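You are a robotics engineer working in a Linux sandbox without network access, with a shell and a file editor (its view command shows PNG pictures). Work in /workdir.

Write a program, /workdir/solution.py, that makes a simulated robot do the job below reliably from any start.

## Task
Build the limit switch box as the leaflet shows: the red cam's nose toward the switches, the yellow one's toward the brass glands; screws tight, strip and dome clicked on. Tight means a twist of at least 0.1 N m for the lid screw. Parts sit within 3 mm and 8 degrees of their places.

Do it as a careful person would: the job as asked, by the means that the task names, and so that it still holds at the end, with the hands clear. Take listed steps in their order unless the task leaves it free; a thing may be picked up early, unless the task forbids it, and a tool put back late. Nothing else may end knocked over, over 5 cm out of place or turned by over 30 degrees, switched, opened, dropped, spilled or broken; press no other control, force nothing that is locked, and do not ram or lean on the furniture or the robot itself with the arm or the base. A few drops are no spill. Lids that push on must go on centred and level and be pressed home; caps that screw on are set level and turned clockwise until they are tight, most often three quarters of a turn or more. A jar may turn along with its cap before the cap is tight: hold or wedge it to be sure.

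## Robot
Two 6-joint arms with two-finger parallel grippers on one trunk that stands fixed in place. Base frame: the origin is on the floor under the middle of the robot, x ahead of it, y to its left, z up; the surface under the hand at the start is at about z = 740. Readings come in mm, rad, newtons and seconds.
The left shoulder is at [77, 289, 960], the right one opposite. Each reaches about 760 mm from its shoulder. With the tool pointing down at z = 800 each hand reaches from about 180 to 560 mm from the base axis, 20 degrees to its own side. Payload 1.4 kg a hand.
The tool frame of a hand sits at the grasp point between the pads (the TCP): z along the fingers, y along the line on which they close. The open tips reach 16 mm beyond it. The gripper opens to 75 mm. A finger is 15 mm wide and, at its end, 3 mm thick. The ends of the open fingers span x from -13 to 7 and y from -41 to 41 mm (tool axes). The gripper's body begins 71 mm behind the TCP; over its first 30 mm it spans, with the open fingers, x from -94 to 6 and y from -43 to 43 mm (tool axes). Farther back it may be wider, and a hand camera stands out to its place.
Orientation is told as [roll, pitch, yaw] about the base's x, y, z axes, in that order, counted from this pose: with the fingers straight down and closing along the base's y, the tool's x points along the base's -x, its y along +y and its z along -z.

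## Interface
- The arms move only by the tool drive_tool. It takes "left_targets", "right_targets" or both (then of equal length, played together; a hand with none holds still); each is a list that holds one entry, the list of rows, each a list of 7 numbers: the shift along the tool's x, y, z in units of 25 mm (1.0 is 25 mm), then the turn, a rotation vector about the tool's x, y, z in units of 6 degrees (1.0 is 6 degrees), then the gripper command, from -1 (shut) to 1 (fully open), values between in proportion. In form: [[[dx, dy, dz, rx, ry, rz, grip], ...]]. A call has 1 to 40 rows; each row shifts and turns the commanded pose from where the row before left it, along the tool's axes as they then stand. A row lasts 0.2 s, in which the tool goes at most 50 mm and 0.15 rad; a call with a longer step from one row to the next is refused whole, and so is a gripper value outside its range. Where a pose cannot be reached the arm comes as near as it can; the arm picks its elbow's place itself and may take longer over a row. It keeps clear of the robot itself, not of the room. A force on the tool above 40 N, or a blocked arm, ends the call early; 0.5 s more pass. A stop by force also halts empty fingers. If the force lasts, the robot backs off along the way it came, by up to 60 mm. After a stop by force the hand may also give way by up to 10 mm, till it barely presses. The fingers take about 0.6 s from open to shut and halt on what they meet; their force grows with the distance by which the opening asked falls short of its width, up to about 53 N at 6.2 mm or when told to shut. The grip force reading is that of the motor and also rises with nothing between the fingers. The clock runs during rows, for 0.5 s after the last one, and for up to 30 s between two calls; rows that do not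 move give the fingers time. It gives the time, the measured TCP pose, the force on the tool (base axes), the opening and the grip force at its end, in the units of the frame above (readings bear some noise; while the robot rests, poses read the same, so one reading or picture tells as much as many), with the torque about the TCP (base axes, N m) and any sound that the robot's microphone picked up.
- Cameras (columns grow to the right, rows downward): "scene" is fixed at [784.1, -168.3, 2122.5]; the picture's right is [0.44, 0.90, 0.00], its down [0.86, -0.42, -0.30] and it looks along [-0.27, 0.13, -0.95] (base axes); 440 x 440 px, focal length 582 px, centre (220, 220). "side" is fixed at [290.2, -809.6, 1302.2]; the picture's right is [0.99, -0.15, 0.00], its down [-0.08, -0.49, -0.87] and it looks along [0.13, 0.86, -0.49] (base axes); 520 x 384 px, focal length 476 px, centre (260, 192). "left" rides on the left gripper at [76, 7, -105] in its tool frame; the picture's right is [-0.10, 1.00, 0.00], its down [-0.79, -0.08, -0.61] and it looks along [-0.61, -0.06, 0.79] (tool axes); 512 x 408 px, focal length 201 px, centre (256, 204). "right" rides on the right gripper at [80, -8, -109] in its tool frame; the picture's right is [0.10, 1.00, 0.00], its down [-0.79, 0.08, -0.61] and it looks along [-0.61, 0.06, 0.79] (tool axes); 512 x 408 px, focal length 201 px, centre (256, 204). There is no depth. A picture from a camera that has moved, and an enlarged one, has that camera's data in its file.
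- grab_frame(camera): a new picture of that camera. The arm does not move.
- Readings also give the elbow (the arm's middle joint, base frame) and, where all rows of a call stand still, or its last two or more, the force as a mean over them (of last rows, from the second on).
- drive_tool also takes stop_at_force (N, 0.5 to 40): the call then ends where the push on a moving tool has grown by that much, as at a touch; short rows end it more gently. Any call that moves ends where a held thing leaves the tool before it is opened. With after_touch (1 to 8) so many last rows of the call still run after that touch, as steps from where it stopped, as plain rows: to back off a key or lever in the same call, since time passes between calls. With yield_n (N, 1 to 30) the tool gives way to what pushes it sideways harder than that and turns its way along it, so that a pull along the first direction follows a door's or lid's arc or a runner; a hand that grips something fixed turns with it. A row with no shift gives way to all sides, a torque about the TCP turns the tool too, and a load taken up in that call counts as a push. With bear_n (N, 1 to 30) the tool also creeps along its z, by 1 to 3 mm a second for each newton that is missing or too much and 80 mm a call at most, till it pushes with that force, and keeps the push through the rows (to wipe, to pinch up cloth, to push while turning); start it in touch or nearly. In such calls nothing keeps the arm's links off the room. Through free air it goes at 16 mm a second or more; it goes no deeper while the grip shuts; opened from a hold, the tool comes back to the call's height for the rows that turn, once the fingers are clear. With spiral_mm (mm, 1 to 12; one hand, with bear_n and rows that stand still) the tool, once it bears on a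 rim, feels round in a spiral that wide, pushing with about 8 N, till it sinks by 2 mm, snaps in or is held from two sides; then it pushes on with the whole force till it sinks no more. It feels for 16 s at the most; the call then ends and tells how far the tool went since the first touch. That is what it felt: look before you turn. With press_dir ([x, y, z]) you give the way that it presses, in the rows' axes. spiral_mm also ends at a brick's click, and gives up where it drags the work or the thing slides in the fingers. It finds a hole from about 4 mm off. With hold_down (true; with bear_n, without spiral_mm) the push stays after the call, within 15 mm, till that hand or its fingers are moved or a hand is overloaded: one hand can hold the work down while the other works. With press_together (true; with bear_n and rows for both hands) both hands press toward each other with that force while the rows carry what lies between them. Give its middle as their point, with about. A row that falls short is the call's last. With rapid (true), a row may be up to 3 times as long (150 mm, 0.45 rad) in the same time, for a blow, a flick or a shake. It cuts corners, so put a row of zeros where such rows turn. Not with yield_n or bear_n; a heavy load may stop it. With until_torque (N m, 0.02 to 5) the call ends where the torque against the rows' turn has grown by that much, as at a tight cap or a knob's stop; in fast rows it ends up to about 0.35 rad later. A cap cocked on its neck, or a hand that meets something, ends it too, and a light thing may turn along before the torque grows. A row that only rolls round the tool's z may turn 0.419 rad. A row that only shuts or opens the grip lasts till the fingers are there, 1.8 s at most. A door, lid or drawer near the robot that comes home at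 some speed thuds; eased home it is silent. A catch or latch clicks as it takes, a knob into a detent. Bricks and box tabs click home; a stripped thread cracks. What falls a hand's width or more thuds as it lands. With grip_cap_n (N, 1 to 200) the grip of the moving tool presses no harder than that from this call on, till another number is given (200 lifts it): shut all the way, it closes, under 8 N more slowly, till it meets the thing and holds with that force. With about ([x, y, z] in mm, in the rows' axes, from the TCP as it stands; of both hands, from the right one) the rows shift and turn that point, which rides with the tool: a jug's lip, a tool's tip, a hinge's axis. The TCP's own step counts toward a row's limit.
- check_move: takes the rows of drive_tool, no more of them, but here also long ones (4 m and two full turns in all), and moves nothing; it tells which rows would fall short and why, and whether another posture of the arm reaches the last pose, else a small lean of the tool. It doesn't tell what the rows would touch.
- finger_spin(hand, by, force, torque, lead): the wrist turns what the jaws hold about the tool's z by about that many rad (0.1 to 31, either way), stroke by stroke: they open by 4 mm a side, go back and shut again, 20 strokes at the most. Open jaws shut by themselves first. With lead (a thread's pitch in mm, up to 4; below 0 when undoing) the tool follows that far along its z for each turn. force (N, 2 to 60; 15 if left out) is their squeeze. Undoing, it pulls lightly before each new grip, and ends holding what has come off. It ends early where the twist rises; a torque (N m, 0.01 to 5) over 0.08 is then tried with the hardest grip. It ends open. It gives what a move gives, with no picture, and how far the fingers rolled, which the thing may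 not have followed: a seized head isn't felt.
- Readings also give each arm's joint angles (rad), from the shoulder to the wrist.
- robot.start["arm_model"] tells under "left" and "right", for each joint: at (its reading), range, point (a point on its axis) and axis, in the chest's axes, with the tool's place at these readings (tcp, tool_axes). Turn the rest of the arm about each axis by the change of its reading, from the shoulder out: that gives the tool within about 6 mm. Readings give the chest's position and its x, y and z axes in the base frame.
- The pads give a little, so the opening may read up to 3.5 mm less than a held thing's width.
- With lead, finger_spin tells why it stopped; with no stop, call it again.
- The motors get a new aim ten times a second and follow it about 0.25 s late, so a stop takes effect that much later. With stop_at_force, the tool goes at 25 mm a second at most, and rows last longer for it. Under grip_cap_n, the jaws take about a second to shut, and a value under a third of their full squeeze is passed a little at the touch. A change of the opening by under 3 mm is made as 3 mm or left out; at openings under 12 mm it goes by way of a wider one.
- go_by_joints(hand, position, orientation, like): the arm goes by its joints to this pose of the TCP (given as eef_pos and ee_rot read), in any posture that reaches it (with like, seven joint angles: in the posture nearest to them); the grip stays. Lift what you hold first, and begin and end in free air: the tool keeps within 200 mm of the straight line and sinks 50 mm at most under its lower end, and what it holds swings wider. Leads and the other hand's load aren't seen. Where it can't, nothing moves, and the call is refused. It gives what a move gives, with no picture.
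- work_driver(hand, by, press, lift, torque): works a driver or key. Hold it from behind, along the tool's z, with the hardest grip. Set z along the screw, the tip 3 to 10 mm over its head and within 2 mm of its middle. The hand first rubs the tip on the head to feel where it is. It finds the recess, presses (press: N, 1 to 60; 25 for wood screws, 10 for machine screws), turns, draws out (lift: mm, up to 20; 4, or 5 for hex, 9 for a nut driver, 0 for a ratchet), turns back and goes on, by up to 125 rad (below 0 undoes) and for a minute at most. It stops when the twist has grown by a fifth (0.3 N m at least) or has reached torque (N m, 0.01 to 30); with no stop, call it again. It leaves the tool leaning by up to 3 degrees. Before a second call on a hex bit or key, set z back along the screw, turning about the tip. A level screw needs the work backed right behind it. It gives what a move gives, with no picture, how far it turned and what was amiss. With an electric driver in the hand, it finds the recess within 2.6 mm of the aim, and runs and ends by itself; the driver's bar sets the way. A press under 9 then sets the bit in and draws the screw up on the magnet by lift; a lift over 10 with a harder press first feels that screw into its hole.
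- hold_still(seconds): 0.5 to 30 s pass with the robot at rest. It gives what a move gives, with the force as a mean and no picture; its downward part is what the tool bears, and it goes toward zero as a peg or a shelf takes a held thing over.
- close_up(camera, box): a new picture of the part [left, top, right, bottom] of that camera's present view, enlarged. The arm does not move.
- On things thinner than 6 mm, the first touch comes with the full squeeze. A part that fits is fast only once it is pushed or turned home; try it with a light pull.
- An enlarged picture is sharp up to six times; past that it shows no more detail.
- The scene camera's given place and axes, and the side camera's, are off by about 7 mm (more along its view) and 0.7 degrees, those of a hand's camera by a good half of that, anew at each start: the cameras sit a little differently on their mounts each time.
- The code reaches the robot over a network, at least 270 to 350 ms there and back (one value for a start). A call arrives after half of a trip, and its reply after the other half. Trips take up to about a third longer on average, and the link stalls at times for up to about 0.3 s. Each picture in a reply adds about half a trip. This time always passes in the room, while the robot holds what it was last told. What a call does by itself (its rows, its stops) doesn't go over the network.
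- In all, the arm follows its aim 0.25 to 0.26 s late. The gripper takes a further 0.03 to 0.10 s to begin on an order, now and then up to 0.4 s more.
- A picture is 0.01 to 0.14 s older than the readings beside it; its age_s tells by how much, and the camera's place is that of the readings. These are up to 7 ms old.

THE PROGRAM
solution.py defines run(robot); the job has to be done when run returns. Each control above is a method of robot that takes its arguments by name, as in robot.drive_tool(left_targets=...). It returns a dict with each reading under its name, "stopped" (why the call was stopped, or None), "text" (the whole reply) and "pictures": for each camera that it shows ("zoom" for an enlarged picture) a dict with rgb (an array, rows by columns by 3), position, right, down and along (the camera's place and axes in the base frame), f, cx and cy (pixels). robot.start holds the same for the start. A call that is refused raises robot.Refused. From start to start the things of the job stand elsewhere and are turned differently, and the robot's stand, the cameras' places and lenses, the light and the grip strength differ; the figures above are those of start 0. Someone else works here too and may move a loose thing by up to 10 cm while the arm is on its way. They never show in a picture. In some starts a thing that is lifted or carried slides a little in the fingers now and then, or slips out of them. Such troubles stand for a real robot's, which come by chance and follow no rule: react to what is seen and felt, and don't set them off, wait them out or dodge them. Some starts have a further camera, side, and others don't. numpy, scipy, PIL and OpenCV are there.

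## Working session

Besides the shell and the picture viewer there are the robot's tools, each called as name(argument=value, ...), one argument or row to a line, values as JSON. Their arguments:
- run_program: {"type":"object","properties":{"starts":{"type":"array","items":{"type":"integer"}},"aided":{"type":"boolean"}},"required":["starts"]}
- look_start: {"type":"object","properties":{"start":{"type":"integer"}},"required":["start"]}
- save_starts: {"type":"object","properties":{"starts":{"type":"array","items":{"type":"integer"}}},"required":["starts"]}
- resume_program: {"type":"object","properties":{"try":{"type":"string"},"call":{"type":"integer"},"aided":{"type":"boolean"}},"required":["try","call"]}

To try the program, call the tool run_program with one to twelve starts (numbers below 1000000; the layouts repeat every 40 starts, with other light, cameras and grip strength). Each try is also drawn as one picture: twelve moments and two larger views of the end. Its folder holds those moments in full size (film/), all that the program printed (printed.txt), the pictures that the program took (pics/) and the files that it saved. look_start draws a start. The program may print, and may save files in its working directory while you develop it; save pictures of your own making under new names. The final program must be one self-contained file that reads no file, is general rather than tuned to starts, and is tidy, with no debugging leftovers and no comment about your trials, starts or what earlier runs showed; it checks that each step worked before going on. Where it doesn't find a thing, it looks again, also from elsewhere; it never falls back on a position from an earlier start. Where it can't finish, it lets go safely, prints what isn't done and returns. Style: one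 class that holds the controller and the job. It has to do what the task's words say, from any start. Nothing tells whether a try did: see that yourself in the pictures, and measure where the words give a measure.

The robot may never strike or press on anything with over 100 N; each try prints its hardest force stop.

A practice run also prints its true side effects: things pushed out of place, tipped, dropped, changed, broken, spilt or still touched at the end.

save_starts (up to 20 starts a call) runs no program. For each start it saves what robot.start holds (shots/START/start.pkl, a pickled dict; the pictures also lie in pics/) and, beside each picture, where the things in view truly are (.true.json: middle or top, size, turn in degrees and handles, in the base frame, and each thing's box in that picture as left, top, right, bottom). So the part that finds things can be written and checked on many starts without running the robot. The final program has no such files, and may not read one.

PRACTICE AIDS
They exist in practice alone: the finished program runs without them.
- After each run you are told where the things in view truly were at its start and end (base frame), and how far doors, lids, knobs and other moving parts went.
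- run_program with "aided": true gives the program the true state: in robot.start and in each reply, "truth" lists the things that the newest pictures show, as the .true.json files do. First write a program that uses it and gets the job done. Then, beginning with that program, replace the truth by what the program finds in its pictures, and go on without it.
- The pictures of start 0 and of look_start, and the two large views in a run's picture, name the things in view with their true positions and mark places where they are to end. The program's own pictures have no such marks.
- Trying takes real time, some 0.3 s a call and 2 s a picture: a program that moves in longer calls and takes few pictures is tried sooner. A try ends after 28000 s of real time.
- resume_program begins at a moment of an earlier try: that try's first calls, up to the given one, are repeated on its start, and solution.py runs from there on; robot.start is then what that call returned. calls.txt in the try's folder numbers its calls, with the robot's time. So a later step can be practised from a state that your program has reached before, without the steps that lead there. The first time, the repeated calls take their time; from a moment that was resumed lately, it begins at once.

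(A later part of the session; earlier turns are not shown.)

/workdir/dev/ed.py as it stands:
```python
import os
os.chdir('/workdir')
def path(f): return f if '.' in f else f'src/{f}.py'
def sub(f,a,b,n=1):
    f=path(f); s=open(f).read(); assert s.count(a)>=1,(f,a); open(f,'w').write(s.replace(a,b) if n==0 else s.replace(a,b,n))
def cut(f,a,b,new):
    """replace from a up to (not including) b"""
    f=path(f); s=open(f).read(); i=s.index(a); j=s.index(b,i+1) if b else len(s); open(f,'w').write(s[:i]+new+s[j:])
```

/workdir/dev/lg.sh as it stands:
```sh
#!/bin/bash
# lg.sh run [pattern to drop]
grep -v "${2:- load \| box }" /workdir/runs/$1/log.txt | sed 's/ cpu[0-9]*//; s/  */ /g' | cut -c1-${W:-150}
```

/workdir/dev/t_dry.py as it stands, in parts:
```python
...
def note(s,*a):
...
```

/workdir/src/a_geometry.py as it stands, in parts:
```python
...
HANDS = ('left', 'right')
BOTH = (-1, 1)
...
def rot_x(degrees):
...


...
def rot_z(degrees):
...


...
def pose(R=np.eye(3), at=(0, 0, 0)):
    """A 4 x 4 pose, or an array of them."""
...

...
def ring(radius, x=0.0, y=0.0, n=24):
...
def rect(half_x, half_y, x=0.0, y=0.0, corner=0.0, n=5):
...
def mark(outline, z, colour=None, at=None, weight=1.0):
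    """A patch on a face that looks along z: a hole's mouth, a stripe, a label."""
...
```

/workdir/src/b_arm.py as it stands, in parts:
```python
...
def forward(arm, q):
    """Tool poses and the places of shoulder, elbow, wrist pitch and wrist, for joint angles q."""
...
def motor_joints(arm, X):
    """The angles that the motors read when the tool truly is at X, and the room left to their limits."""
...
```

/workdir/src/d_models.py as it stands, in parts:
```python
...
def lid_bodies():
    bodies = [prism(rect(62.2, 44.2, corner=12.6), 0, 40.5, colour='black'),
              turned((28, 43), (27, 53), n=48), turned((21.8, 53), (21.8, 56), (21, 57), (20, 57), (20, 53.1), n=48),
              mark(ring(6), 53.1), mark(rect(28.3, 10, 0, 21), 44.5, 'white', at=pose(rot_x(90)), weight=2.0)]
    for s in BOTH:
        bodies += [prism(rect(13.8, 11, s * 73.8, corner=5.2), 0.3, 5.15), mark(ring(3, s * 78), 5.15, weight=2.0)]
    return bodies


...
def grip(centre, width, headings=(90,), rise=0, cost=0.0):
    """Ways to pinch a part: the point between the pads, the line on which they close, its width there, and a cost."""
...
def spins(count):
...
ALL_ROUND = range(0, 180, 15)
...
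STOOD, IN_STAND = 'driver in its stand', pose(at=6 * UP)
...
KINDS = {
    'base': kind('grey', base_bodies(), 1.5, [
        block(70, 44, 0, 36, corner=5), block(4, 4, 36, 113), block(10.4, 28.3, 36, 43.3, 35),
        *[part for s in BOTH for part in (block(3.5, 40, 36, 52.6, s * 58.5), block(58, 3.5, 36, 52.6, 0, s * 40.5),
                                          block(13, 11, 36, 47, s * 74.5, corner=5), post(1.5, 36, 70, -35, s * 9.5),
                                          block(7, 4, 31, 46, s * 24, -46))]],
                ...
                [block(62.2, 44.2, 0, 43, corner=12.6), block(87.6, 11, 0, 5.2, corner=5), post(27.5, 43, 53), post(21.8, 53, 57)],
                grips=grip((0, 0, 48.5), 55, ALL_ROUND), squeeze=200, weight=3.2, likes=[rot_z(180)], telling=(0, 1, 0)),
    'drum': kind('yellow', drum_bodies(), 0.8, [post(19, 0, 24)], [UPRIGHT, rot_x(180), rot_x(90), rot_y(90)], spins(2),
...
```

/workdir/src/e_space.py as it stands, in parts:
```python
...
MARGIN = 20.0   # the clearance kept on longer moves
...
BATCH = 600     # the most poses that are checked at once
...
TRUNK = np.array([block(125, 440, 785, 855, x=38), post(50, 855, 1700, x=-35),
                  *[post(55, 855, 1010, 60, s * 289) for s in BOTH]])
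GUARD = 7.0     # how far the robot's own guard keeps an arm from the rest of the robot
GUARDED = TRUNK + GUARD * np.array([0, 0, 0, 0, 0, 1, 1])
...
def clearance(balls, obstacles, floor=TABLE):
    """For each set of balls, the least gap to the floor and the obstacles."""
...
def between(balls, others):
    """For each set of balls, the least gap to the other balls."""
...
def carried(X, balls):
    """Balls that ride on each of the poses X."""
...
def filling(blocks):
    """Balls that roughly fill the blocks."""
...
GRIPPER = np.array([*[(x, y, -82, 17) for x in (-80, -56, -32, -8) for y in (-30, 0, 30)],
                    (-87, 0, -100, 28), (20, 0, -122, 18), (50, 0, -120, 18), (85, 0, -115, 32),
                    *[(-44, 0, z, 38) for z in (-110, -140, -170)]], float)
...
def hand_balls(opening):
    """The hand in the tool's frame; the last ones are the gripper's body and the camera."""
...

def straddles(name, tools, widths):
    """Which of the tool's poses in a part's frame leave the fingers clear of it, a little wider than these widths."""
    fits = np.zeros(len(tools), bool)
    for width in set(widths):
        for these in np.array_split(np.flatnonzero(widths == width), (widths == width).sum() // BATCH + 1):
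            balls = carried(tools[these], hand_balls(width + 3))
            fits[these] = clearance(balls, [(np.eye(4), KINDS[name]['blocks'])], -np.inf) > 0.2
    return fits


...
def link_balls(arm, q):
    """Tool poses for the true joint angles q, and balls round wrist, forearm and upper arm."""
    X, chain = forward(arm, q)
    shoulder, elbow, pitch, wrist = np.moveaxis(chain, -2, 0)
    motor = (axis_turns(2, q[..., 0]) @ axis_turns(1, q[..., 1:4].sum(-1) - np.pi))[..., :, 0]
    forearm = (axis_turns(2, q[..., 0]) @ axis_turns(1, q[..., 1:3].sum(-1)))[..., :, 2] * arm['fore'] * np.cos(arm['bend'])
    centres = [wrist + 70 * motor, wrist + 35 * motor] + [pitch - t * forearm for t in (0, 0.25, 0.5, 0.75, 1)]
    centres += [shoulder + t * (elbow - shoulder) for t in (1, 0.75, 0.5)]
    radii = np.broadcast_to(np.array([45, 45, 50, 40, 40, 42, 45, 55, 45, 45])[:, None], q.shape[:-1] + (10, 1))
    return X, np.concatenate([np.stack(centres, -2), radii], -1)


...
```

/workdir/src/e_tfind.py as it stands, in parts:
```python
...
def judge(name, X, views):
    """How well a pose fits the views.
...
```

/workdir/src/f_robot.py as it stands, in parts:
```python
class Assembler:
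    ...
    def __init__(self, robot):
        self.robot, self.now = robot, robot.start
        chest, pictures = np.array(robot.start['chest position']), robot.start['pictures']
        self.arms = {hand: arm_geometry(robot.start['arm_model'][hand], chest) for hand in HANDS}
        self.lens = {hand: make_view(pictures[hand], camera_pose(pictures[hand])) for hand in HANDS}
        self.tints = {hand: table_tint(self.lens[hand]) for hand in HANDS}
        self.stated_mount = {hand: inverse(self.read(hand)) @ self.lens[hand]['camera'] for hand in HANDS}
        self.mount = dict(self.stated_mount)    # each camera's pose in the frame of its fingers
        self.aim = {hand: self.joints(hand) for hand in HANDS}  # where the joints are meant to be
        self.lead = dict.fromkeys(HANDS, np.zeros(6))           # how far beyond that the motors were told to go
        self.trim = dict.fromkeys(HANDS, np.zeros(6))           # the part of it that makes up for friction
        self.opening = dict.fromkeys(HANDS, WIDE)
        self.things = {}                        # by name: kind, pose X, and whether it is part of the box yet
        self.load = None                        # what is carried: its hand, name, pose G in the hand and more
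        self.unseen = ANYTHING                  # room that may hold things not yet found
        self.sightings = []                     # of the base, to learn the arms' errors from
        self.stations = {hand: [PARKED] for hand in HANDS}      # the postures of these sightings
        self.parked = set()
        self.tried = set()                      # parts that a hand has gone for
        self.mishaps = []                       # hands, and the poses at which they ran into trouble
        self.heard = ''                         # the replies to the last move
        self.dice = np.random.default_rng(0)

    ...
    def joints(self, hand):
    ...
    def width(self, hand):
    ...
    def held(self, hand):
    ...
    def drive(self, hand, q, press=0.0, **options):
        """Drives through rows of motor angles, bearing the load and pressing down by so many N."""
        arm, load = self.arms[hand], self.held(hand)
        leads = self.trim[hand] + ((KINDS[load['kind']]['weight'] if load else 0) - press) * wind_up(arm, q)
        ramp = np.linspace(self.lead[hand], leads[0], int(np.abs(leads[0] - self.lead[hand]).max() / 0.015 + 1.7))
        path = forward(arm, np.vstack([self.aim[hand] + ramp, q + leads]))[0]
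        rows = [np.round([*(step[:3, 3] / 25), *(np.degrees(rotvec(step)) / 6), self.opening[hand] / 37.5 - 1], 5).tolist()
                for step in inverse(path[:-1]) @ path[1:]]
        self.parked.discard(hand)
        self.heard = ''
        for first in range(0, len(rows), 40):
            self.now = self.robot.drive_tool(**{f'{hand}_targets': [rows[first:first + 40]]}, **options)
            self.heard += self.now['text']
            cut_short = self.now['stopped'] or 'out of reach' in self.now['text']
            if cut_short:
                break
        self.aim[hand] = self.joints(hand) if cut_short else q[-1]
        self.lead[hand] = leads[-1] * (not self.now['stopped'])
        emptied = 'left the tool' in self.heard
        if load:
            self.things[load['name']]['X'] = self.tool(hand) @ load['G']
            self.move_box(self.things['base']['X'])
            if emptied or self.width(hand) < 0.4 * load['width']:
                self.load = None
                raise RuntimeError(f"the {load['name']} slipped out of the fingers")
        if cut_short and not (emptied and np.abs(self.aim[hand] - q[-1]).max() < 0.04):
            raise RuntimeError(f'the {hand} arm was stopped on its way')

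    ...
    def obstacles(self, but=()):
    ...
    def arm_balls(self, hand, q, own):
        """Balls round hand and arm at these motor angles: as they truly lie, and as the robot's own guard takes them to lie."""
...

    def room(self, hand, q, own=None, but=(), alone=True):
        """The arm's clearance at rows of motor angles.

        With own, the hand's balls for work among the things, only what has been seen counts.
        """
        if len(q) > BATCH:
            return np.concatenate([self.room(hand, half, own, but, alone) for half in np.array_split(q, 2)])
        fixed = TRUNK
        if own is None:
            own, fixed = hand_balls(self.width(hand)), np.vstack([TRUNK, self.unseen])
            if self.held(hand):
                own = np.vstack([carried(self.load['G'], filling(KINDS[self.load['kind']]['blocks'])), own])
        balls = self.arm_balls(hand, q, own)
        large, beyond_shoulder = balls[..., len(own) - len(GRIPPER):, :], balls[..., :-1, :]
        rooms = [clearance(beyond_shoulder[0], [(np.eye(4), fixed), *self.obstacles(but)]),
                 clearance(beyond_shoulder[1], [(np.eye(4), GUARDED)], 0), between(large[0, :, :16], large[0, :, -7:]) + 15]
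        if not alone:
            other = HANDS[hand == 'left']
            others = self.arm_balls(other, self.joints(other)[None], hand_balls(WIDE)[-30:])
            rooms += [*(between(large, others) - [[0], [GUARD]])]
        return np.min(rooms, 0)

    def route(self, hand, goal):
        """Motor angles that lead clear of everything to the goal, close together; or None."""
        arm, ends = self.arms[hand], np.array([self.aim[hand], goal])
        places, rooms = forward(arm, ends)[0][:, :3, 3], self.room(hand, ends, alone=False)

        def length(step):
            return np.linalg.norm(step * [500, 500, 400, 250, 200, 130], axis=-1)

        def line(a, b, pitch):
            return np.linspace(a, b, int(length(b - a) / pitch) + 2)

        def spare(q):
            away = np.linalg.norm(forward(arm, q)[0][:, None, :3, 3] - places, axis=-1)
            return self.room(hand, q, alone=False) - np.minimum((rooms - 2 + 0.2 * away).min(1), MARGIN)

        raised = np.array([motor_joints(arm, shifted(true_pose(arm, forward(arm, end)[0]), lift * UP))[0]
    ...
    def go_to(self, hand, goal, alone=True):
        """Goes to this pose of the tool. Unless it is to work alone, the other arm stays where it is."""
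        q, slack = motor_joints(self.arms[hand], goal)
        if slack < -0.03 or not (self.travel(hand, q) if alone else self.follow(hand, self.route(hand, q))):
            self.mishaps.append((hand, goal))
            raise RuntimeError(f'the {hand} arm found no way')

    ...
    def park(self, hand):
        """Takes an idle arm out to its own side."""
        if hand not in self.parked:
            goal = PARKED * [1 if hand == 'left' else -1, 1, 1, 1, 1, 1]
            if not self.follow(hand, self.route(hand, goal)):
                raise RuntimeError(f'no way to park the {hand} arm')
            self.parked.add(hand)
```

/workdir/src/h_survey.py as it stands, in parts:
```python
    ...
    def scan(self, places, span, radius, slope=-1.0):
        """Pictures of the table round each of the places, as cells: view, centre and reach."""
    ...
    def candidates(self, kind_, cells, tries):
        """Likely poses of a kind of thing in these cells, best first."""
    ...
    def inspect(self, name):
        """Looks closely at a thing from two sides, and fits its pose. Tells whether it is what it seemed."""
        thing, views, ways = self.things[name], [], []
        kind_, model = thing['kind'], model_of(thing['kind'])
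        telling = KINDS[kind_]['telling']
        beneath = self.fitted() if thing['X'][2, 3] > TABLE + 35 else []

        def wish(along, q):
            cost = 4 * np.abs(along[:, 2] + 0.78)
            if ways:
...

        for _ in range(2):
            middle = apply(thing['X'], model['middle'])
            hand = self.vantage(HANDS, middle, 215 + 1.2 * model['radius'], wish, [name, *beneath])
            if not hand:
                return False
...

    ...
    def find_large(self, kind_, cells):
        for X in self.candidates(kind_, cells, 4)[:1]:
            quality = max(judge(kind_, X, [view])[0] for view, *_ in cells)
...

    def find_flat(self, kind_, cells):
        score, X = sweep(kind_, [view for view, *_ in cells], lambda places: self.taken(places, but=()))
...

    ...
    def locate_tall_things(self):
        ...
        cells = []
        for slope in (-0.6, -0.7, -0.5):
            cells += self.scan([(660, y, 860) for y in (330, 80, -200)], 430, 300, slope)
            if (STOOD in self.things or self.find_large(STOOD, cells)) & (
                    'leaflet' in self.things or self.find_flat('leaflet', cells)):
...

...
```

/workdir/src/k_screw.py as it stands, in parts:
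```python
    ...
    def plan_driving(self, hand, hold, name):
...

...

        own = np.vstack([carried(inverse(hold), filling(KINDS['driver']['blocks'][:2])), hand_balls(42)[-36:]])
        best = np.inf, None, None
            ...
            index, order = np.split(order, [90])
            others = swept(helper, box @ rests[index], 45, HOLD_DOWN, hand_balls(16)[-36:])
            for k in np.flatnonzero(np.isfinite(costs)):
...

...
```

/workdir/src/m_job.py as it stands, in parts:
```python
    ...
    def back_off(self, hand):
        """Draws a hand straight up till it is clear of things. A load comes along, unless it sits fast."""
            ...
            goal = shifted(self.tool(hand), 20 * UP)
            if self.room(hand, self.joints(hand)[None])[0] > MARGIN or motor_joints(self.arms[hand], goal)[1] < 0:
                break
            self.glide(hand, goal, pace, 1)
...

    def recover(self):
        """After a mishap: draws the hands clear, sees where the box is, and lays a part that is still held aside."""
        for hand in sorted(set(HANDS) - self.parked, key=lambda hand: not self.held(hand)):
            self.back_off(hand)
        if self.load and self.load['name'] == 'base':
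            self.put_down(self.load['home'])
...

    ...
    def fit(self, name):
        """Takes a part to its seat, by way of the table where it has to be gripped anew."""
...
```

```bash
cd /workdir/dev; export OMP_NUM_THREADS=1 OPENBLAS_NUM_THREADS=1; head -16 ../src/a_geometry.py; cat > e_tmp.py <<'E'
from ed import *
# lid is symmetric
sub('d_models','''              mark(ring(6), 53.1), mark(rect(28.3, 10, 0, 21), 44.5, 'white', at=pose(rot_x(90)), weight=2.0)]
''','''              mark(ring(6), 53.1),
              *[mark(rect(28.3, 10, 0, 21), 44.5, 'white', at=pose(rot_z(turn) @ rot_x(90)), weight=2.0) for turn in (0, 180)]]
''')
sub('d_models',"grips=grip((0, 0, 48.5), 55, ALL_ROUND), squeeze=200, weight=3.2, likes=[rot_z(180)], telling=(0, 1, 0)),","twins=spins(2), grips=grip((0, 0, 48.5), 55, ALL_ROUND), squeeze=200, weight=3.2),")
sub('h_survey','''        telling = KINDS[kind_]['telling']
''','')
cut('h_survey','''            cost = 4 * np.abs(along[:, 2] + 0.78)''','''
        for _ in range(2):''','''            return 4 * np.abs(along[:, 2] + 0.78) + sum(5 * np.maximum(along @ way - 0.45, 0) for way in ways)
''')
# large things: every view on its own
cut('h_survey','''        for X in self.candidates(kind_, cells, 4)[:1]:''','''    def find_flat''','''        guesses = [X for cell in cells for X in self.candidates(kind_, [cell], 3)[:1]]
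        fits = [([judge(kind_, X, [view])[0] for view, *_ in cells], X) for X in guesses]
        self.note('large', kind_, [(np.round(marks, 2), X[:3, 3].round()) for marks, X in fits])
        marks, X = max(fits, key=lambda fit: max(fit[0]) + 0.3 * sum(fit[0]), default=([0], None))
        if max(marks) > 0.6:
            self.things[kind_] = dict(kind=kind_, X=X, lead=0.0)
        return max(marks) > 0.6

''')
sub('h_survey','''        for slope in (-0.6, -0.7, -0.5):
            cells += self.scan([(660, y, 860) for y in (330, 80, -200)], 430, 300, slope)
            if (STOOD in self.things or self.find_large(STOOD, cells)) & (''','''        for slope, x, shift in ((-0.6, 660, 0), (-0.7, 600, -60), (-0.5, 660, 60), (-0.8, 540, 0), (-0.6, 720, 120)):
            cells += self.scan([(x, y + shift, 860) for y in (330, 80, -200)], 430, 300, slope)
            if (STOOD in self.things or self.find_large(STOOD, cells[-3:])) & (''')
# arm against arm
sub('e_space','[45, 45, 50, 40, 40, 42, 45, 55, 45, 45]','[45, 45, 50, 44, 55, 62, 62, 66, 45, 45]')
sub('e_space','''def straddles(''','''def rough_hand(opening):
    """The hand in fewer and larger balls."""
    finger = [(-3, 7, 11), (-12, -12, 19), (-16, -44, 25), (-48, -42, 23), (-78, -56, 22)]
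    return np.vstack([[(x, s * (opening / 2 + radius / 4), z, radius) for x, z, radius in finger for s in BOTH], GRIPPER])


def straddles(''')
cut('f_robot','''    def room(self''','''    def route(''','''    def with_load(self, hand, balls):
        load = self.held(hand)
        return np.vstack([carried(load['G'], filling(KINDS[load['kind']]['blocks'])), balls]) if load else balls

    def room(self, hand, q, own=None, but=()):
        """The arm's clearance at rows of motor angles.

        With own, the hand's balls for work among the things, only what has been seen counts.
        """
        if len(q) > BATCH:
            return np.concatenate([self.room(hand, half, own, but) for half in np.array_split(q, 2)])
        fixed = TRUNK
        if own is None:
            own, fixed = self.with_load(hand, hand_balls(self.width(hand))), np.vstack([TRUNK, self.unseen])
        true, guarded = self.arm_balls(hand, q, own)
        body = true[:, len(own) - len(GRIPPER):len(own) - 3]
        return np.min([clearance(true[:, :-1], [(np.eye(4), fixed), *self.obstacles(but)]),
                       clearance(guarded[:, :-1], [(np.eye(4), GUARDED)], 0), between(body, true[:, -7:]) + 25], 0)

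    def arms_apart(self, hand, q):
        """The clearance between an arm at rows of motor angles and the other arm as it stands."""
        other = HANDS[hand == 'left']
        balls = [self.arm_balls(arm, angles, self.with_load(arm, rough_hand(self.width(arm))))
                 for arm, angles in ((hand, q), (other, self.joints(other)[None]))]
        return between(*balls).min(0) - self.berth

''')
sub('f_robot','''        places, rooms = forward(arm, ends)[0][:, :3, 3], self.room(hand, ends, alone=False)

''','''        places = forward(arm, ends)[0][:, :3, 3]
        needs = [(measure, measure(hand, ends)) for measure in (self.room, self.arms_apart)]

''')
sub('f_robot','''            return self.room(hand, q, alone=False) - np.minimum((rooms - 2 + 0.2 * away).min(1), MARGIN)
''','''            return np.min([measure(hand, q) - np.minimum((rooms - 2 + 0.2 * away).min(1), MARGIN) for measure, rooms in needs], 0)
''')
sub('f_robot','''        emptied = 'left the tool' in self.heard
''','''        if 'meet the other arm' in self.heard:
            self.berth += max(self.arms_apart(hand, self.aim[hand][None])[0], 5)
        emptied = 'left the tool' in self.heard
''')
sub('f_robot','''        self.parked = set()
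''','''        self.parked = set()
        self.berth = GUARD                      # what the robot's own guard has been found to keep between the arms
''')
sub('f_robot','''            self.parked.add(hand)
''','''            self.parked.add(hand)
            self.berth = GUARD
''')
sub('k_screw','hand_balls(42)[-36:]','rough_hand(42)'); sub('k_screw','hand_balls(16)[-36:]','rough_hand(16)')
sub('m_job','''            if self.room(hand, self.joints(hand)[None])[0] > MARGIN or motor_joints(self.arms[hand], goal)[1] < 0:
''','''            q, slack = motor_joints(self.arms[hand], goal)
            if self.room(hand, self.joints(hand)[None])[0] > MARGIN or slack < 0 or self.arms_apart(hand, q[None])[0] < 3:
''')
sub('m_job','''        for hand in sorted(set(HANDS) - self.parked, key=lambda hand: not self.held(hand)):
            self.back_off(hand)
''','''        hands = sorted(set(HANDS) - self.parked, key=lambda hand: (not self.held(hand), hand))
        for hand in hands:
            self.back_off(hand)
        if len(hands) > 1:
            self.park(hands[1])
            self.back_off(hands[0])
''')
E
python3 e_tmp.py; grep -n "telling" ../src/*; for s in 69 70 71 72 74 78; do echo == $s; W=140 ./lg.sh 038_start$s | grep -B30 "sits badly" | grep "PLAN\|UPEND\|grip first\|firm\|MISHAP" | tail -9 | cut -d' ' -f3- | tr '\n' ';'; echo; done
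```

```text
import functools
import itertools

import cv2
import numpy as np
from scipy.optimize import least_squares
from scipy.sparse.csgraph import dijkstra

HANDS = ('left', 'right')
BOTH = (-1, 1)
TABLE = 740.0
UP = np.array([0.0, 0.0, 1.0])
DOWN = np.diag([-1.0, 1.0, -1.0])       # tool axes with the fingers straight down


# ---------------------------------------------------------------- poses
../src/d_models.py:132:         likes=(), telling=None, least=0.7):
../src/d_models.py:137:    unless seen along the telling axis; least is the quality that a fit must have to be believed.
../src/d_models.py:141:                likes=[UPRIGHT, *likes], telling=telling, least=least)
== 69
UPEND 35.0 -76.29 [ 0.77 0.01 15.12];UPEND 35.0 -76.28 [ 0.68 -0.01 15.13];UPEND 35.0 -76.94 [ 0.57 0.01 15.15];UPEND 35.0 -77.09 [ 0.48 -0. 15.07];UPEND 35.0 -77.21 [ 0.39 -0.01 15.09];MISHAP the first screw sits badly in the fingers;
== 70
UPEND 35.0 -76.06 [-0.04 -0.02 12.32];UPEND 35.0 -76.28 [-0.12 -0.02 12.32];UPEND 35.0 -76.69 [-0.2 -0.03 12.27];UPEND 35.0 -77.38 [-0.32 -0.04 12.3 ];UPEND 35.0 -78.32 [-0.41 -0.02 12.2 ];MISHAP the first screw sits badly in the fingers;
== 71
PLAN first screw left 2.69 False 11.0 75.0;grip first screw 9.5 11.0 48.7 [-0.23 -0.55 0.45];UPEND 22.0 -75.38 [-0.29 -0.06 11.9 ];UPEND 35.0 -75.96 [-0.29 -0.08 11.92];UPEND 35.0 -75.65 [-0.32 -0.06 11.91];UPEND 35.0 -75.93 [-0.35 -0.07 11.88];UPEND 35.0 -76.29 [-0.37 -0.06 11.87];UPEND 35.0 -77.06 [-0.42 -0.04 11.9 ];MISHAP the first screw sits badly in the fingers;
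== 72
PLAN lid right 0.42 False 55 15.0;PLAN first screw right 4.11 False 11.0 45.0;grip first screw 10.0 11.0 7.1 [-1.45 -0.24 -1.27];MISHAP the first screw sits badly in the fingers;
== 74
UPEND 8.0 75.84 [ 0.23 0.07 14.27];UPEND -5.0 77.47 [ 0.36 0.04 14.15];UPEND -5.0 78.28 [ 0.41 0.02 14.14];UPEND -5.0 79.26 [ 0.4 0.06 14.16];UPEND -5.0 79.97 [ 0.42 0.03 14.13];UPEND -5.0 80.4 [ 0.45 0.03 14.09];MISHAP the first screw sits badly in the fingers;
== 78
UPEND -10.0 60.27 [ 2.89 0.01 12.31];UPEND -10.0 60.03 [ 3.14 0.01 12. ];UPEND -10.0 59.95 [ 3.17 0.01 12.01];UPEND -10.0 59.73 [ 3.04 -0. 12.24];UPEND -10.0 59.44 [ 3.22 -0.01 12.05];MISHAP the first screw sits badly in the fingers;
```

```bash
cd /workdir/dev; sed -n 130,143p ../src/d_models.py; grep -A3 "'screw': kind" ../src/d_models.py; for s in 69 70 71 72 74 75 76 77 78 79 86; do echo -n "$s: "; W=140 ./lg.sh 038_start$s | grep "PLAN.*screw\|grip .* screw\|UPEND\|MISHAP.*screw sits\|PLAN lid" | awk '/PLAN lid/{printf "lid:%s", $5;next} /PLAN/{printf " | %s %s", $6,$8} / grip /{printf " w%s f%s",$6,$8} /UPEND/{printf " %d",$5} /MISHAP/{printf " BAD"}'; echo; done;  W=160 ./lg.sh 038_start71 | grep -B8 -A3 "grip first screw 9.5" | head -12
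```

```text
def kind(colour, bodies, spacing, blocks, rests=(UPRIGHT,), twins=spins(1), grips=(), squeeze=30, weight=0.0,
         likes=(), telling=None, least=0.7):
    """What is known of a kind of thing.

    rests are the ways it may lie, the usual one first; twins are the poses in which it is the same as
    it is; squeeze is the force to hold it with. likes are the turns after which it looks much the same,
    unless seen along the telling axis; least is the quality that a fit must have to be believed.
    """
    return dict(colour=colour, bodies=bodies, spacing=spacing, blocks=np.array(blocks, float), rests=rests,
                twins=np.array(twins), grips=list(grips), squeeze=squeeze, weight=weight,
                likes=[UPRIGHT, *likes], telling=telling, least=least)


    'screw': kind('grey', screw_bodies(), 0.35, [post(2.9, 0, 15), post(5.5, 15, 19)], [rot_y(78), rot_x(180)], spins(24),
                  grip((0, 0, 16.5), 11) + grip((0, 0, 8), 5.8, cost=1) + grip((0, 0, 9.5), 19, [0], 90, 2),
                  squeeze=200, least=0.65),
}
69: lid:rightlid:right | left False w9.7 f49.8 -75 -76 -76 -76 -77 -77 BAD | left False w10.1 f5.3 -1 16 | left False w10.1 f6.6 -2 15
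70: lid:right | right True w9.6 f54.3 | left False w9.3 f52.4 -75 -76 -76 -76 -77 -78 BAD | left False w10.2 f7.3 0 22 | left False w10.2 f7.5 25
71: lid:right | left False w9.5 f48.7 -75 -75 -75 -75 -76 -77 BAD | left False w10.2 f6.2 -4 -1 27 14 | left False w10.2 f6.6 11
72: lid:right | right False w10.0 f7.1 BAD | left False w10.4 f5.6 16 | right True w9.6 f50.6 | left False w10.0 f6.5 17
74: lid:right | left False w9.8 f49.9 75 77 78 79 79 80 BAD | left False w10.1 f5.6 20 | right False w10.1 f7.1 14
75: lid:right | left False w10.3 f5.5 20 | right False w10.1 f8.4 74 10
76: lid:right | left False w9.4 f54.6 57 59 60 60 60 | left False w10.1 f7.3 73 4 | right True w9.4 f55.8 | left False w10.1 f7.9 0 0 17
77: lid:right | right True w9.4 f50.5 | left False w10.3 f5.7 13 | right True w9.4 f51.4 | left False w10.3 f6.9 12
78: lid:rightlid:right | left False w9.5 f57.8 60 60 60 59 59 59 BAD | left False w10.2 f7.8 13 | right True w9.5 f58.5 | left False w10.1 f7.8 18
79: lid:right | right True w9.3 f59.5 | left False w10.2 f7.2 2 | left False w10.2 f8.1 5 | right False w10.2 f8.4 3
86: lid:right | right True w9.3 f51.4 | left False w10.1 f4.7 -74 0 19 | right False w10.1 f6.2 23
[545 1044s] OFFSET [ 0.11 0.13 0.64 -0.23 -0.1 0.15] [0.9, 1.0, -2.3]
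[550 1051s] CONFIRM lid 0.96 [ 0.16 0.83 -1.79 -0.52 -0.2 0.13]
[550 1051s] STATE lid
[550 1051s] PLAN first screw left 2.69 False 11.0 75.0
[554 1067s] watch first screw 0.77 2.42 [-2.03 0.05 -2.12]
[557 1075s] watch first screw 0.8 2.87 [ 0.41 -0.01 -0.21]
[559 1079s] watch first screw 0.79 0.17 [0.11 0.4 0.2 ]
 [561] drive_tool {'grip_cap_n': 200} stopped in row 2 (left hand): the held thing left the tool; the commanded pose is now the measured one stopped in row 2 (l
[562 1086s] grip first screw 9.5 11.0 48.7 [-0.23 -0.55 0.45]
[564 1090s] sag [-1.62 1.54 -7.43 0.18 0.35 -0.11] [-3.8, 1.5, -0.5]
[575 1110s] push 2 8.07 [ 33.97 -2.37 111.48] [2.3, 0.5, 0.9]
[576 1112s] push 6 7.15 [ 33.14 -3. 112.36] [2.2, 1.0, 2.2]
```

```bash
cd /workdir/dev; for s in 69 70 74 76 78 75 77; do W=90 ./lg.sh 038_start$s | grep -B1 "grip first screw" | grep -v "^--" | sed 's/drive_tool {.grip_cap_n.://' | tr '\n' ' ' | cut -c1-330; echo; done; grep -h "left the tool" ../runs/038*/log.txt | sed 's/.*drive_tool//' | cut -c1-50 | sort | uniq -c;  W=140 ./lg.sh 038_start72 xx | grep -A5 "grip first screw 10.0"
```

```text
 [650]  200} stopped in row 2 (left hand): the held thing left th [651 1326s] grip first screw 9.7 11.0 49.8 [ 2.23 -1.68 -1.63]  [784]  200} None  [784 1585s] grip first screw 10.1 11.0 5.3 [ 3.19 -0.87 0.15] 

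 [472]  200} None  [472 898s] grip first screw 9.6 11.0 54.3 [ 0.62 -1.26 -0.45]  [503]  200} stopped in row 2 (left hand): the held thing left th [504 977s] grip first screw 9.3 11.0 52.4 [ 0.5 1.25 -0.72]  [641]  200} None  [641 1237s] grip first screw 10.2 11.0 7.3 [-0.31 0.57 -0.18] 

 [526]  200} stopped in row 2 (left hand): the held thing left th [527 1038s] grip first screw 9.8 11.0 49.9 [-0.35 1.32 -1.12]  [659]  200} None  [659 1289s] grip first screw 10.1 11.0 5.6 [-0.27 0.12 -0.46] 

 [490]  200} stopped in row 2 (left hand): the held thing left th [491 948s] grip first screw 9.4 11.0 54.6 [-0.85 0.8 -0.35]  [612]  200} None  [612 1172s] grip first screw 10.1 11.0 7.3 [-0.07 -0.91 0.21] 

 [493]  200} stopped in row 2 (left hand): the held thing left th [494 981s] grip first screw 9.5 11.0 57.8 [ 1.56 -0.95 -0.59]  [627]  200} None  [627 1242s] grip first screw 10.2 11.0 7.8 [ 0.09 -0.43 -0.55] 

 [679]  200} None  [679 1395s] grip first screw 10.3 11.0 5.5 [ 0.04 -0.11 0.56] 

 [550]  200} None  [550 1093s] grip first screw 9.4 11.0 50.5 [ 0.4 -0.64 -0.04]  [581]  200} None  [581 1165s] grip first screw 10.3 11.0 5.7 [ 0.44 0.04 -0.41] 

      6  {'grip_cap_n': 200} stopped in row 2 (left hand):
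[548 1129s] grip first screw 10.0 11.0 7.1 [-1.45 -0.24 -1.27]
[550 1132s] sag [-0.86 -0.03 -1.34 -0.18 0.39 -0.03] [0.0, 1.3, -1.3]
[551 1132s] load first screw 1.16 1.16 [ 1.09 0.1 0.22 -0.22 0.21 -0.17]
[551 1132s] MISHAP the first screw sits badly in the fingers
[555 1139s] box 0.59 [-0.36 -0.56 0.9 -0.3 0.21 0.17] [0.23 0.26 0.37]
[557 1145s] load first screw 1.09 1.1 [ 1.76 0.05 1.08 -0.09 3.29 -0.1 ]
```

```bash
cd /workdir/dev; for s in 69 75 86; do echo == $s; W=110 ./lg.sh 038_start$s | grep -B11 "did not click" | grep -v "^--" | cut -d' ' -f3- | sed 's/OFFSET/O/' | tr '\n' ';' ; echo; done; for s in 69 70 71 72 74 75 76 77 78 79 86; do echo -n "$s: "; ./lg.sh 038_start$s | grep "PLAN strip\|PLAN dome\| press \|heard: snap\|click home" | awk '/PLAN/{printf " | %s %s t%d",$4,$8,$9} / press /{printf " %s",$4} /snap/{printf " SNAP"} /home/{printf " BAD"}'; echo; done
```

```text
== 69
O [ 0.61 1.31 6.78 -0.08 -0.37 0.15] [-0.1, -0.6, -0.3];O [-0.6 0.08 7.63 -0.12 0.18 -0.05] [1.1, -0.1, -1.2];O [ 0.81 -0.27 2.1 0.04 -0.96 0.02] [0.3, 0.6, 1.0];O [-0.01 -0.36 2.15 0. 0.34 0.09] [2.5, 1.7, 1.0];press 9 [-0.2, 1.6, 8.7];press 15 [0.9, 0.9, 12.6];press 21 [0.9, 2.0, 22.9];press 27 [-0.5, 2.2, 28.4];press 33 [2.0, 3.0, 33.6];O [ 0.29 -0.3 2.01 0.22 1.03 0.71] [1.3, -1.2, 2.0];O [-4.72 -1.21 7.05 0.05 2.04 0.68] [2.4, 2.8, -1.3];MISHAP the strip did not click home;
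== 75
O [-1.44 0.39 6.25 -0.2 0.26 0.15] [-0.3, 1.2, -1.2];O [ 0.36 0.82 9.36 -0. 0.14 0.19] [1.1, -0.2, -0.7];O [-0.4 -0.07 1.73 0.05 0.1 -0.04] [0.6, 0.6, 0.6];O [ 0.44 0.24 1.69 0.18 -0.1 0.11] [-1.6, -0.8, 0.1];press 9 [0.5, 0.2, 7.5];press 15 [-0.5, 0.6, 16.2];press 21 [-1.7, 0.0, 21.9];press 27 [-2.0, 0.8, 24.7];press 33 [-2.1, 0.6, 33.1];O [-0.16 0.34 1.72 0.33 -1.22 -0.42] [-1.4, -1.0, 1.5];O [ 0.29 0.26 2.5 0.05 -1.95 -0.3 ] [-0.7, -0.6, -0.2];MISHAP the strip did not click home;O [ 1.12 1.03 9.39 0.03 -0.08 0.18] [-1.2, -1.0, -0.5];O [ 0.74 1.21 8.92 0.12 -0.16 -0.09] [-1.2, -0.3, 0.4];O [-0.21 -0.38 0.82 0.22 -0.08 0. ] [-0.6, -0.7, 1.9];press 9 [0.2, -0.2, 9.4];press 15 [0.6, 3.3, 13.8];press 21 [0.4, 0.7, 21.8];drive_tool {} None heard: snap;press 27 [-0.5, 1.3, 26.3];drive_tool {} None heard: pop;O [ 0.01 -0.07 1.15 -0.41 -0.49 0.81] [3.0, 1.4, 1.4];O [ 6.68 3.07 10.14 0.72 -1.71 0.87] [0.5, 0.2, -0.6];MISHAP the strip did not click home;
== 86
O [ 0.06 -0.07 7.75 0.14 -0.38 -0.15] [0.7, 0.8, 0.3];O [-0.57 -0.07 1.24 -0.19 0.48 0.06] [-0.1, -0.7, 1.7];O [ 0.09 0.15 1.21 -0.16 0.11 0.18] [-2.4, -0.6, 5.5];press 9 [0.0, 0.4, 9.7];press 15 [-1.1, 0.3, 14.8];press 21 [-3.5, 0.3, 22.4];drive_tool {} None heard: snap;press 27 [-2.1, 1.3, 28.7];drive_tool {} None heard: pop;O [-0.36 0.04 0.04 0.1 0.46 0.79] [-1.5, -0.8, 8.0];O [ 6.38 1.64 6.29 0.52 -1.51 0.99] [-0.4, -0.3, -0.5];MISHAP the strip did not click home;
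69:  | strip 48 t15 9 15 21 27 33 BAD | strip 48 t15 9 SNAP 15 | dome 49 t30 9 SNAP 15
70:  | strip 48 t15 9 SNAP 15 | dome 49 t15 9 SNAP 15
71:  | strip 48 t15 9 15 SNAP 21 | dome 49 t15 9 15 SNAP 21
72:  | strip 48 t0 9 SNAP 15
74:  | strip 14 t45 | strip 48 t0 9 15 SNAP 21 | dome 49 t15 9 SNAP 15
75:  | strip 48 t30 9 15 21 27 33 BAD | strip 14 t15 9 15 21 SNAP 27 BAD | strip 48 t15 9 15 SNAP 21 | dome 49 t15 9 SNAP 15
76:  | strip 48 t30 9 SNAP 15 | dome 49 t0 9 15 SNAP 21
77:  | strip 14 t45 | strip 48 t0 9 15 SNAP 21 | dome 49 t0 9 SNAP 15
78:  | strip 48 t0 9 SNAP 15 | dome 49 t0 9 15 SNAP 21
79:  | strip 48 t0 9 SNAP 15 | dome 49 t15 9 15 SNAP 21
86:  | strip 48 t30 9 15 21 SNAP 27 BAD | strip 48 t0 9 15 SNAP 21
```

```bash
cd /workdir/dev; for s in 72 76 79; do echo == $s; W=120 ./lg.sh 038_start$s xx | grep -B3 "did not get where" | grep -v "^--" ; done; echo; for s in 71 78 79; do W=120 ./lg.sh 038_start$s | grep -B5 "slid off the lid\|missed the head" | grep -v "^--\|SLID" ; done
```

```text
== 72
[177 385s] sag [-1.69 4.45 -3.95 1.26 0.96 0.33] [-4.0, 5.7, -12.2]
[178 385s] load base 1.0 1.0 [ 1.64 -0.22 0.11 -0.02 0.07 -0.17]
[180 389s] load base 0.98 0.98 [ 1.73 -0.25 0.13 -0.02 0.11 -0.18]
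[183 400s] MISHAP the left hand did not get where it should
[249 568s] load lower switch 1.19 1.2 [-0.09 -0.02 3.2 -0.15 -1.84 -0.1 ]
[250 568s] box 0.61 [ 0.27 0.5 0.06 0.08 -0.05 0.06] [0.14 0.12 0.15]
[250 568s] OFFSET [ 0.13 3.15 40.23 0.02 -1.95 -0.11] [-1.0, 1.6, 0.1]
[253 579s] MISHAP the left hand did not get where it should
== 76
[575 1091s] load first screw 1.16 1.17 [-1. -0.05 0.08 0.12 0.16 0.29]
[575 1091s] UPEND -5.0 60.07 [ 1.97 0.04 12.04]
[577 1093s] box 0.61 [ 1.7 1.58 -0.77 0.23 -0.18 0.13] [0.24 0.25 0.28]
[580 1104s] MISHAP the left hand did not get where it should
== 79
[615 1268s] load first screw 1.06 0.97 [ 0.48 -0.04 1.96 0.29 -0.01 0.04]
[616 1268s] box 0.68 [-0.22 -0.53 0.98 0.01 -0.12 -0.15] [0.14 0.23 0.15]
[616 1268s] OFFSET [ 1.21 4.92 14.78 1.56 -2.69 0.1 ] [-0.5, 0.0, -0.6]
[619 1279s] MISHAP the left hand did not get where it should

[833 1603s] grip driver 41.8 42 49.7 [-1.31 -0.2 -1.69]
[835 1609s] sag [ 0.53 0.81 4.39 0.13 -0.05 0.11] [-1.9, -1.0, -3.7]
[837 1609s] DRIVING first screw 1.4 40.43
[845 1637s] HOLD [ 9.3 2.74 -6.3 1.4 -2.24 -0.39] [-1.0, -1.6, 19.8]
[845 1637s] MISHAP the right hand slid off the lid
[871 1694s] OFFSET [-1.45 3.08 6.92 0.97 0.3 -0.65] [0.8, 0.0, -2.7]
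[875 1699s] OFFSET [-0.85 0.78 7.62 0.1 0.18 0.1 ] [1.4, -0.1, -3.1]
[879 1704s] OFFSET [-1.08 -9.38 8.62 -3.8 0.08 0.04] [0.1, -0.3, -3.5]
[883 1712s] OFFSET [ 2.91 -4.46 2.57 -0.98 -0.84 0.08] [-1.8, 0.7, 0.0]
[883 1712s] MISHAP the driver missed the head of the first screw
[842 1711s] OFFSET [-0.51 -1.44 20.37 -0.82 -0.38 0.9 ] [-1.9, 0.1, -3.3]
[846 1716s] OFFSET [-2.41 -1.79 6.16 -0.64 0.8 -0.07] [0.7, -0.3, -2.9]
[850 1721s] OFFSET [ 1.13 0.77 7.8 0.04 -0.36 -0.12] [-0.3, 0.2, -4.1]
[854 1727s] OFFSET [ 1.45 -0.41 8.29 -0.19 -0.11 -0.42] [0.5, 0.4, -3.7]
[858 1734s] OFFSET [-2.66 -1.81 0.46 -0.66 1.1 -0.38] [-0.8, 1.1, -2.3]
[858 1734s] MISHAP the driver missed the head of the second screw
[772 1586s] OFFSET [ 0.93 -0.2 9.04 0.23 -0.17 0. ] [-0.3, 0.6, -2.9]
[776 1591s] OFFSET [ 0.18 1.2 9.15 0.35 -0.18 0.01] [0.3, 0.0, -2.9]
[780 1596s] OFFSET [-0.17 0.24 7.64 -0.02 -0.17 -0.03] [-1.2, 0.5, -3.8]
[784 1604s] OFFSET [-2.83 6.2 2.43 1.18 0.2 0.31] [0.1, -0.9, -0.6]
[784 1604s] MISHAP the driver missed the head of the first screw
```

```bash
cd /workdir/dev; W=120 ./lg.sh 038_start86 | sed -n '/^\[907/,/^\[958/p' | grep -v SLID| cut -c1-100 | tail -14; W=120 ./lg.sh 038_start75 | grep -B7 "drum did not go" | cut -c1-100;  W=120 ./lg.sh 038_start86 | grep -B7 "cam did not go" | cut -c1-100; for s in 69 70 71 74 75 76 77 78 79; do ./lg.sh 038_start$s | grep -B3 "STATE put_the" | grep OFFSET | tail -1 | cut -d' ' -f4-10; done
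```

```text
[907 1829s] MISHAP the left arm was stopped on its way
[917 1845s] STATE tighten_the_second_screw
[922 1851s] OFFSET [ 4.69 -1.49 89.66 -0.25 -0.34 -0.06] [1.9, 0.1, -1.8]
[926 1859s] OFFSET [-0.44 -1.57 72.66 -0.09 0.12 -0.11] [-0.8, -0.3, -2.8]
[929 1863s] OFFSET [ 0.78 -0.38 65.14 -0.02 -0.08 0.28] [-0.5, -0.2, -3.2]
[933 1871s] OFFSET [ 5.81 -1.11 50.85 -0.45 -1.54 0.03] [0.9, 0.4, -2.7]
[936 1877s] OFFSET [ 0.19 -0.74 32.78 -0.4 0.4 -0. ] [0.3, -0.1, -1.2]
[939 1882s] OFFSET [ 1.52 -1.06 14.11 -0.37 -0.61 0.6 ] [-1.5, 0.1, -3.9]
[942 1886s] OFFSET [ 2.3 0.36 2.58 -0.17 -0.53 0.26] [-0.9, -0.3, 2.2]
[945 1889s] OFFSET [ 1.83 -0.17 2.52 -0.23 -0.43 0.12] [0.3, -1.2, 2.8]
[949 1894s] OFFSET [ 1.98 -0.35 2.34 -0.25 -0.4 -0.06] [-4.6, 0.9, 2.7]
[953 1899s] OFFSET [ 2.06 -0.35 2.41 -0.28 -0.45 -0.09] [-0.5, -0.5, 0.2]
[957 1904s] OFFSET [ 1.76 -0.41 2.4 -0.26 -0.39 -0.46] [-2.0, 1.6, 1.1]
[958 1907s] MISHAP the driver did not go down
[958 1954s] OFFSET [ 1.06 0.1 22.57 -0.18 -0.08 0.03] [0.0, -0.9, -0.8]
[961 1959s] OFFSET [-0.06 0.42 15.25 -0.32 -0.03 0.09] [-1.3, -2.0, -1.0]
[965 1968s] OFFSET [-0.41 0.74 2.42 -0.19 0.22 -0.01] [-0.9, 0.0, 0.4]
[968 1972s] OFFSET [ 0.09 1.27 3.55 0.76 -0.46 0.1 ] [0.2, 0.0, 1.3]
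[972 1978s] OFFSET [ 0.14 1.19 3.46 1.01 -0.1 0.03] [0.3, 0.3, 1.2]
[976 1983s] OFFSET [ 0.17 1.28 3.37 1.24 -0.44 -0.05] [-0.3, -0.4, 0.9]
[980 1989s] OFFSET [ 0.17 1.24 3.68 1.28 -0.3 0.03] [0.3, 1.0, 1.3]
[981 1992s] MISHAP the drum did not go down
[370 746s] OFFSET [ 0.17 0.3 37.52 -0.11 -0.73 -0.13] [-0.5, 0.5, 0.3]
[373 751s] OFFSET [ 0.01 -0.1 23.12 -0.78 -0.84 -0.35] [0.7, -2.7, -0.1]
[376 755s] OFFSET [-0.32 -0.03 13.93 -0.06 1.28 -0.32] [-1.4, 1.4, 2.9]
[379 759s] OFFSET [ 0.45 0.01 14.94 0.18 -2.45 -0.13] [-3.3, 1.2, 5.7]
[383 766s] OFFSET [ 0.15 -0.01 14.01 -0.26 -0.18 0.03] [-2.4, 1.4, 5.2]
[387 774s] OFFSET [ 0.4 0.12 14.76 -0.26 -1.55 -0.2 ] [-2.1, 1.1, 5.5]
[391 781s] OFFSET [ 0.44 0.29 14.31 0.2 -1.17 0.14] [-1.4, 2.5, 5.7]
[392 784s] MISHAP the red cam did not go down
[-0.84 0.56 1.22 -0.03 0.39 0.13] [-2.2,
[-2.85 0.75 0.68 0.05 0.61 0.04] [2.4,
[-1.12 0.36 1.49 -0.09 0.3 0.13] [-0.6,
[-1.2 0.57 1.42 0.09 0.08 0.13] [-0.9,
[ 0.1 0.58 1.35 0.19 -0.27 0.21]
[-2.07 1.29 0.42 0.13 0.3 0.41] [0.1,
[-1.48 0.61 0.63 0.12 0.08 0.29] [0.2,
[ 0.2 0.28 1.77 0.13 0.38 -0.1
[-1.67 -0.09 1.7 -0.07 0.25 0.29] [4.7,
```

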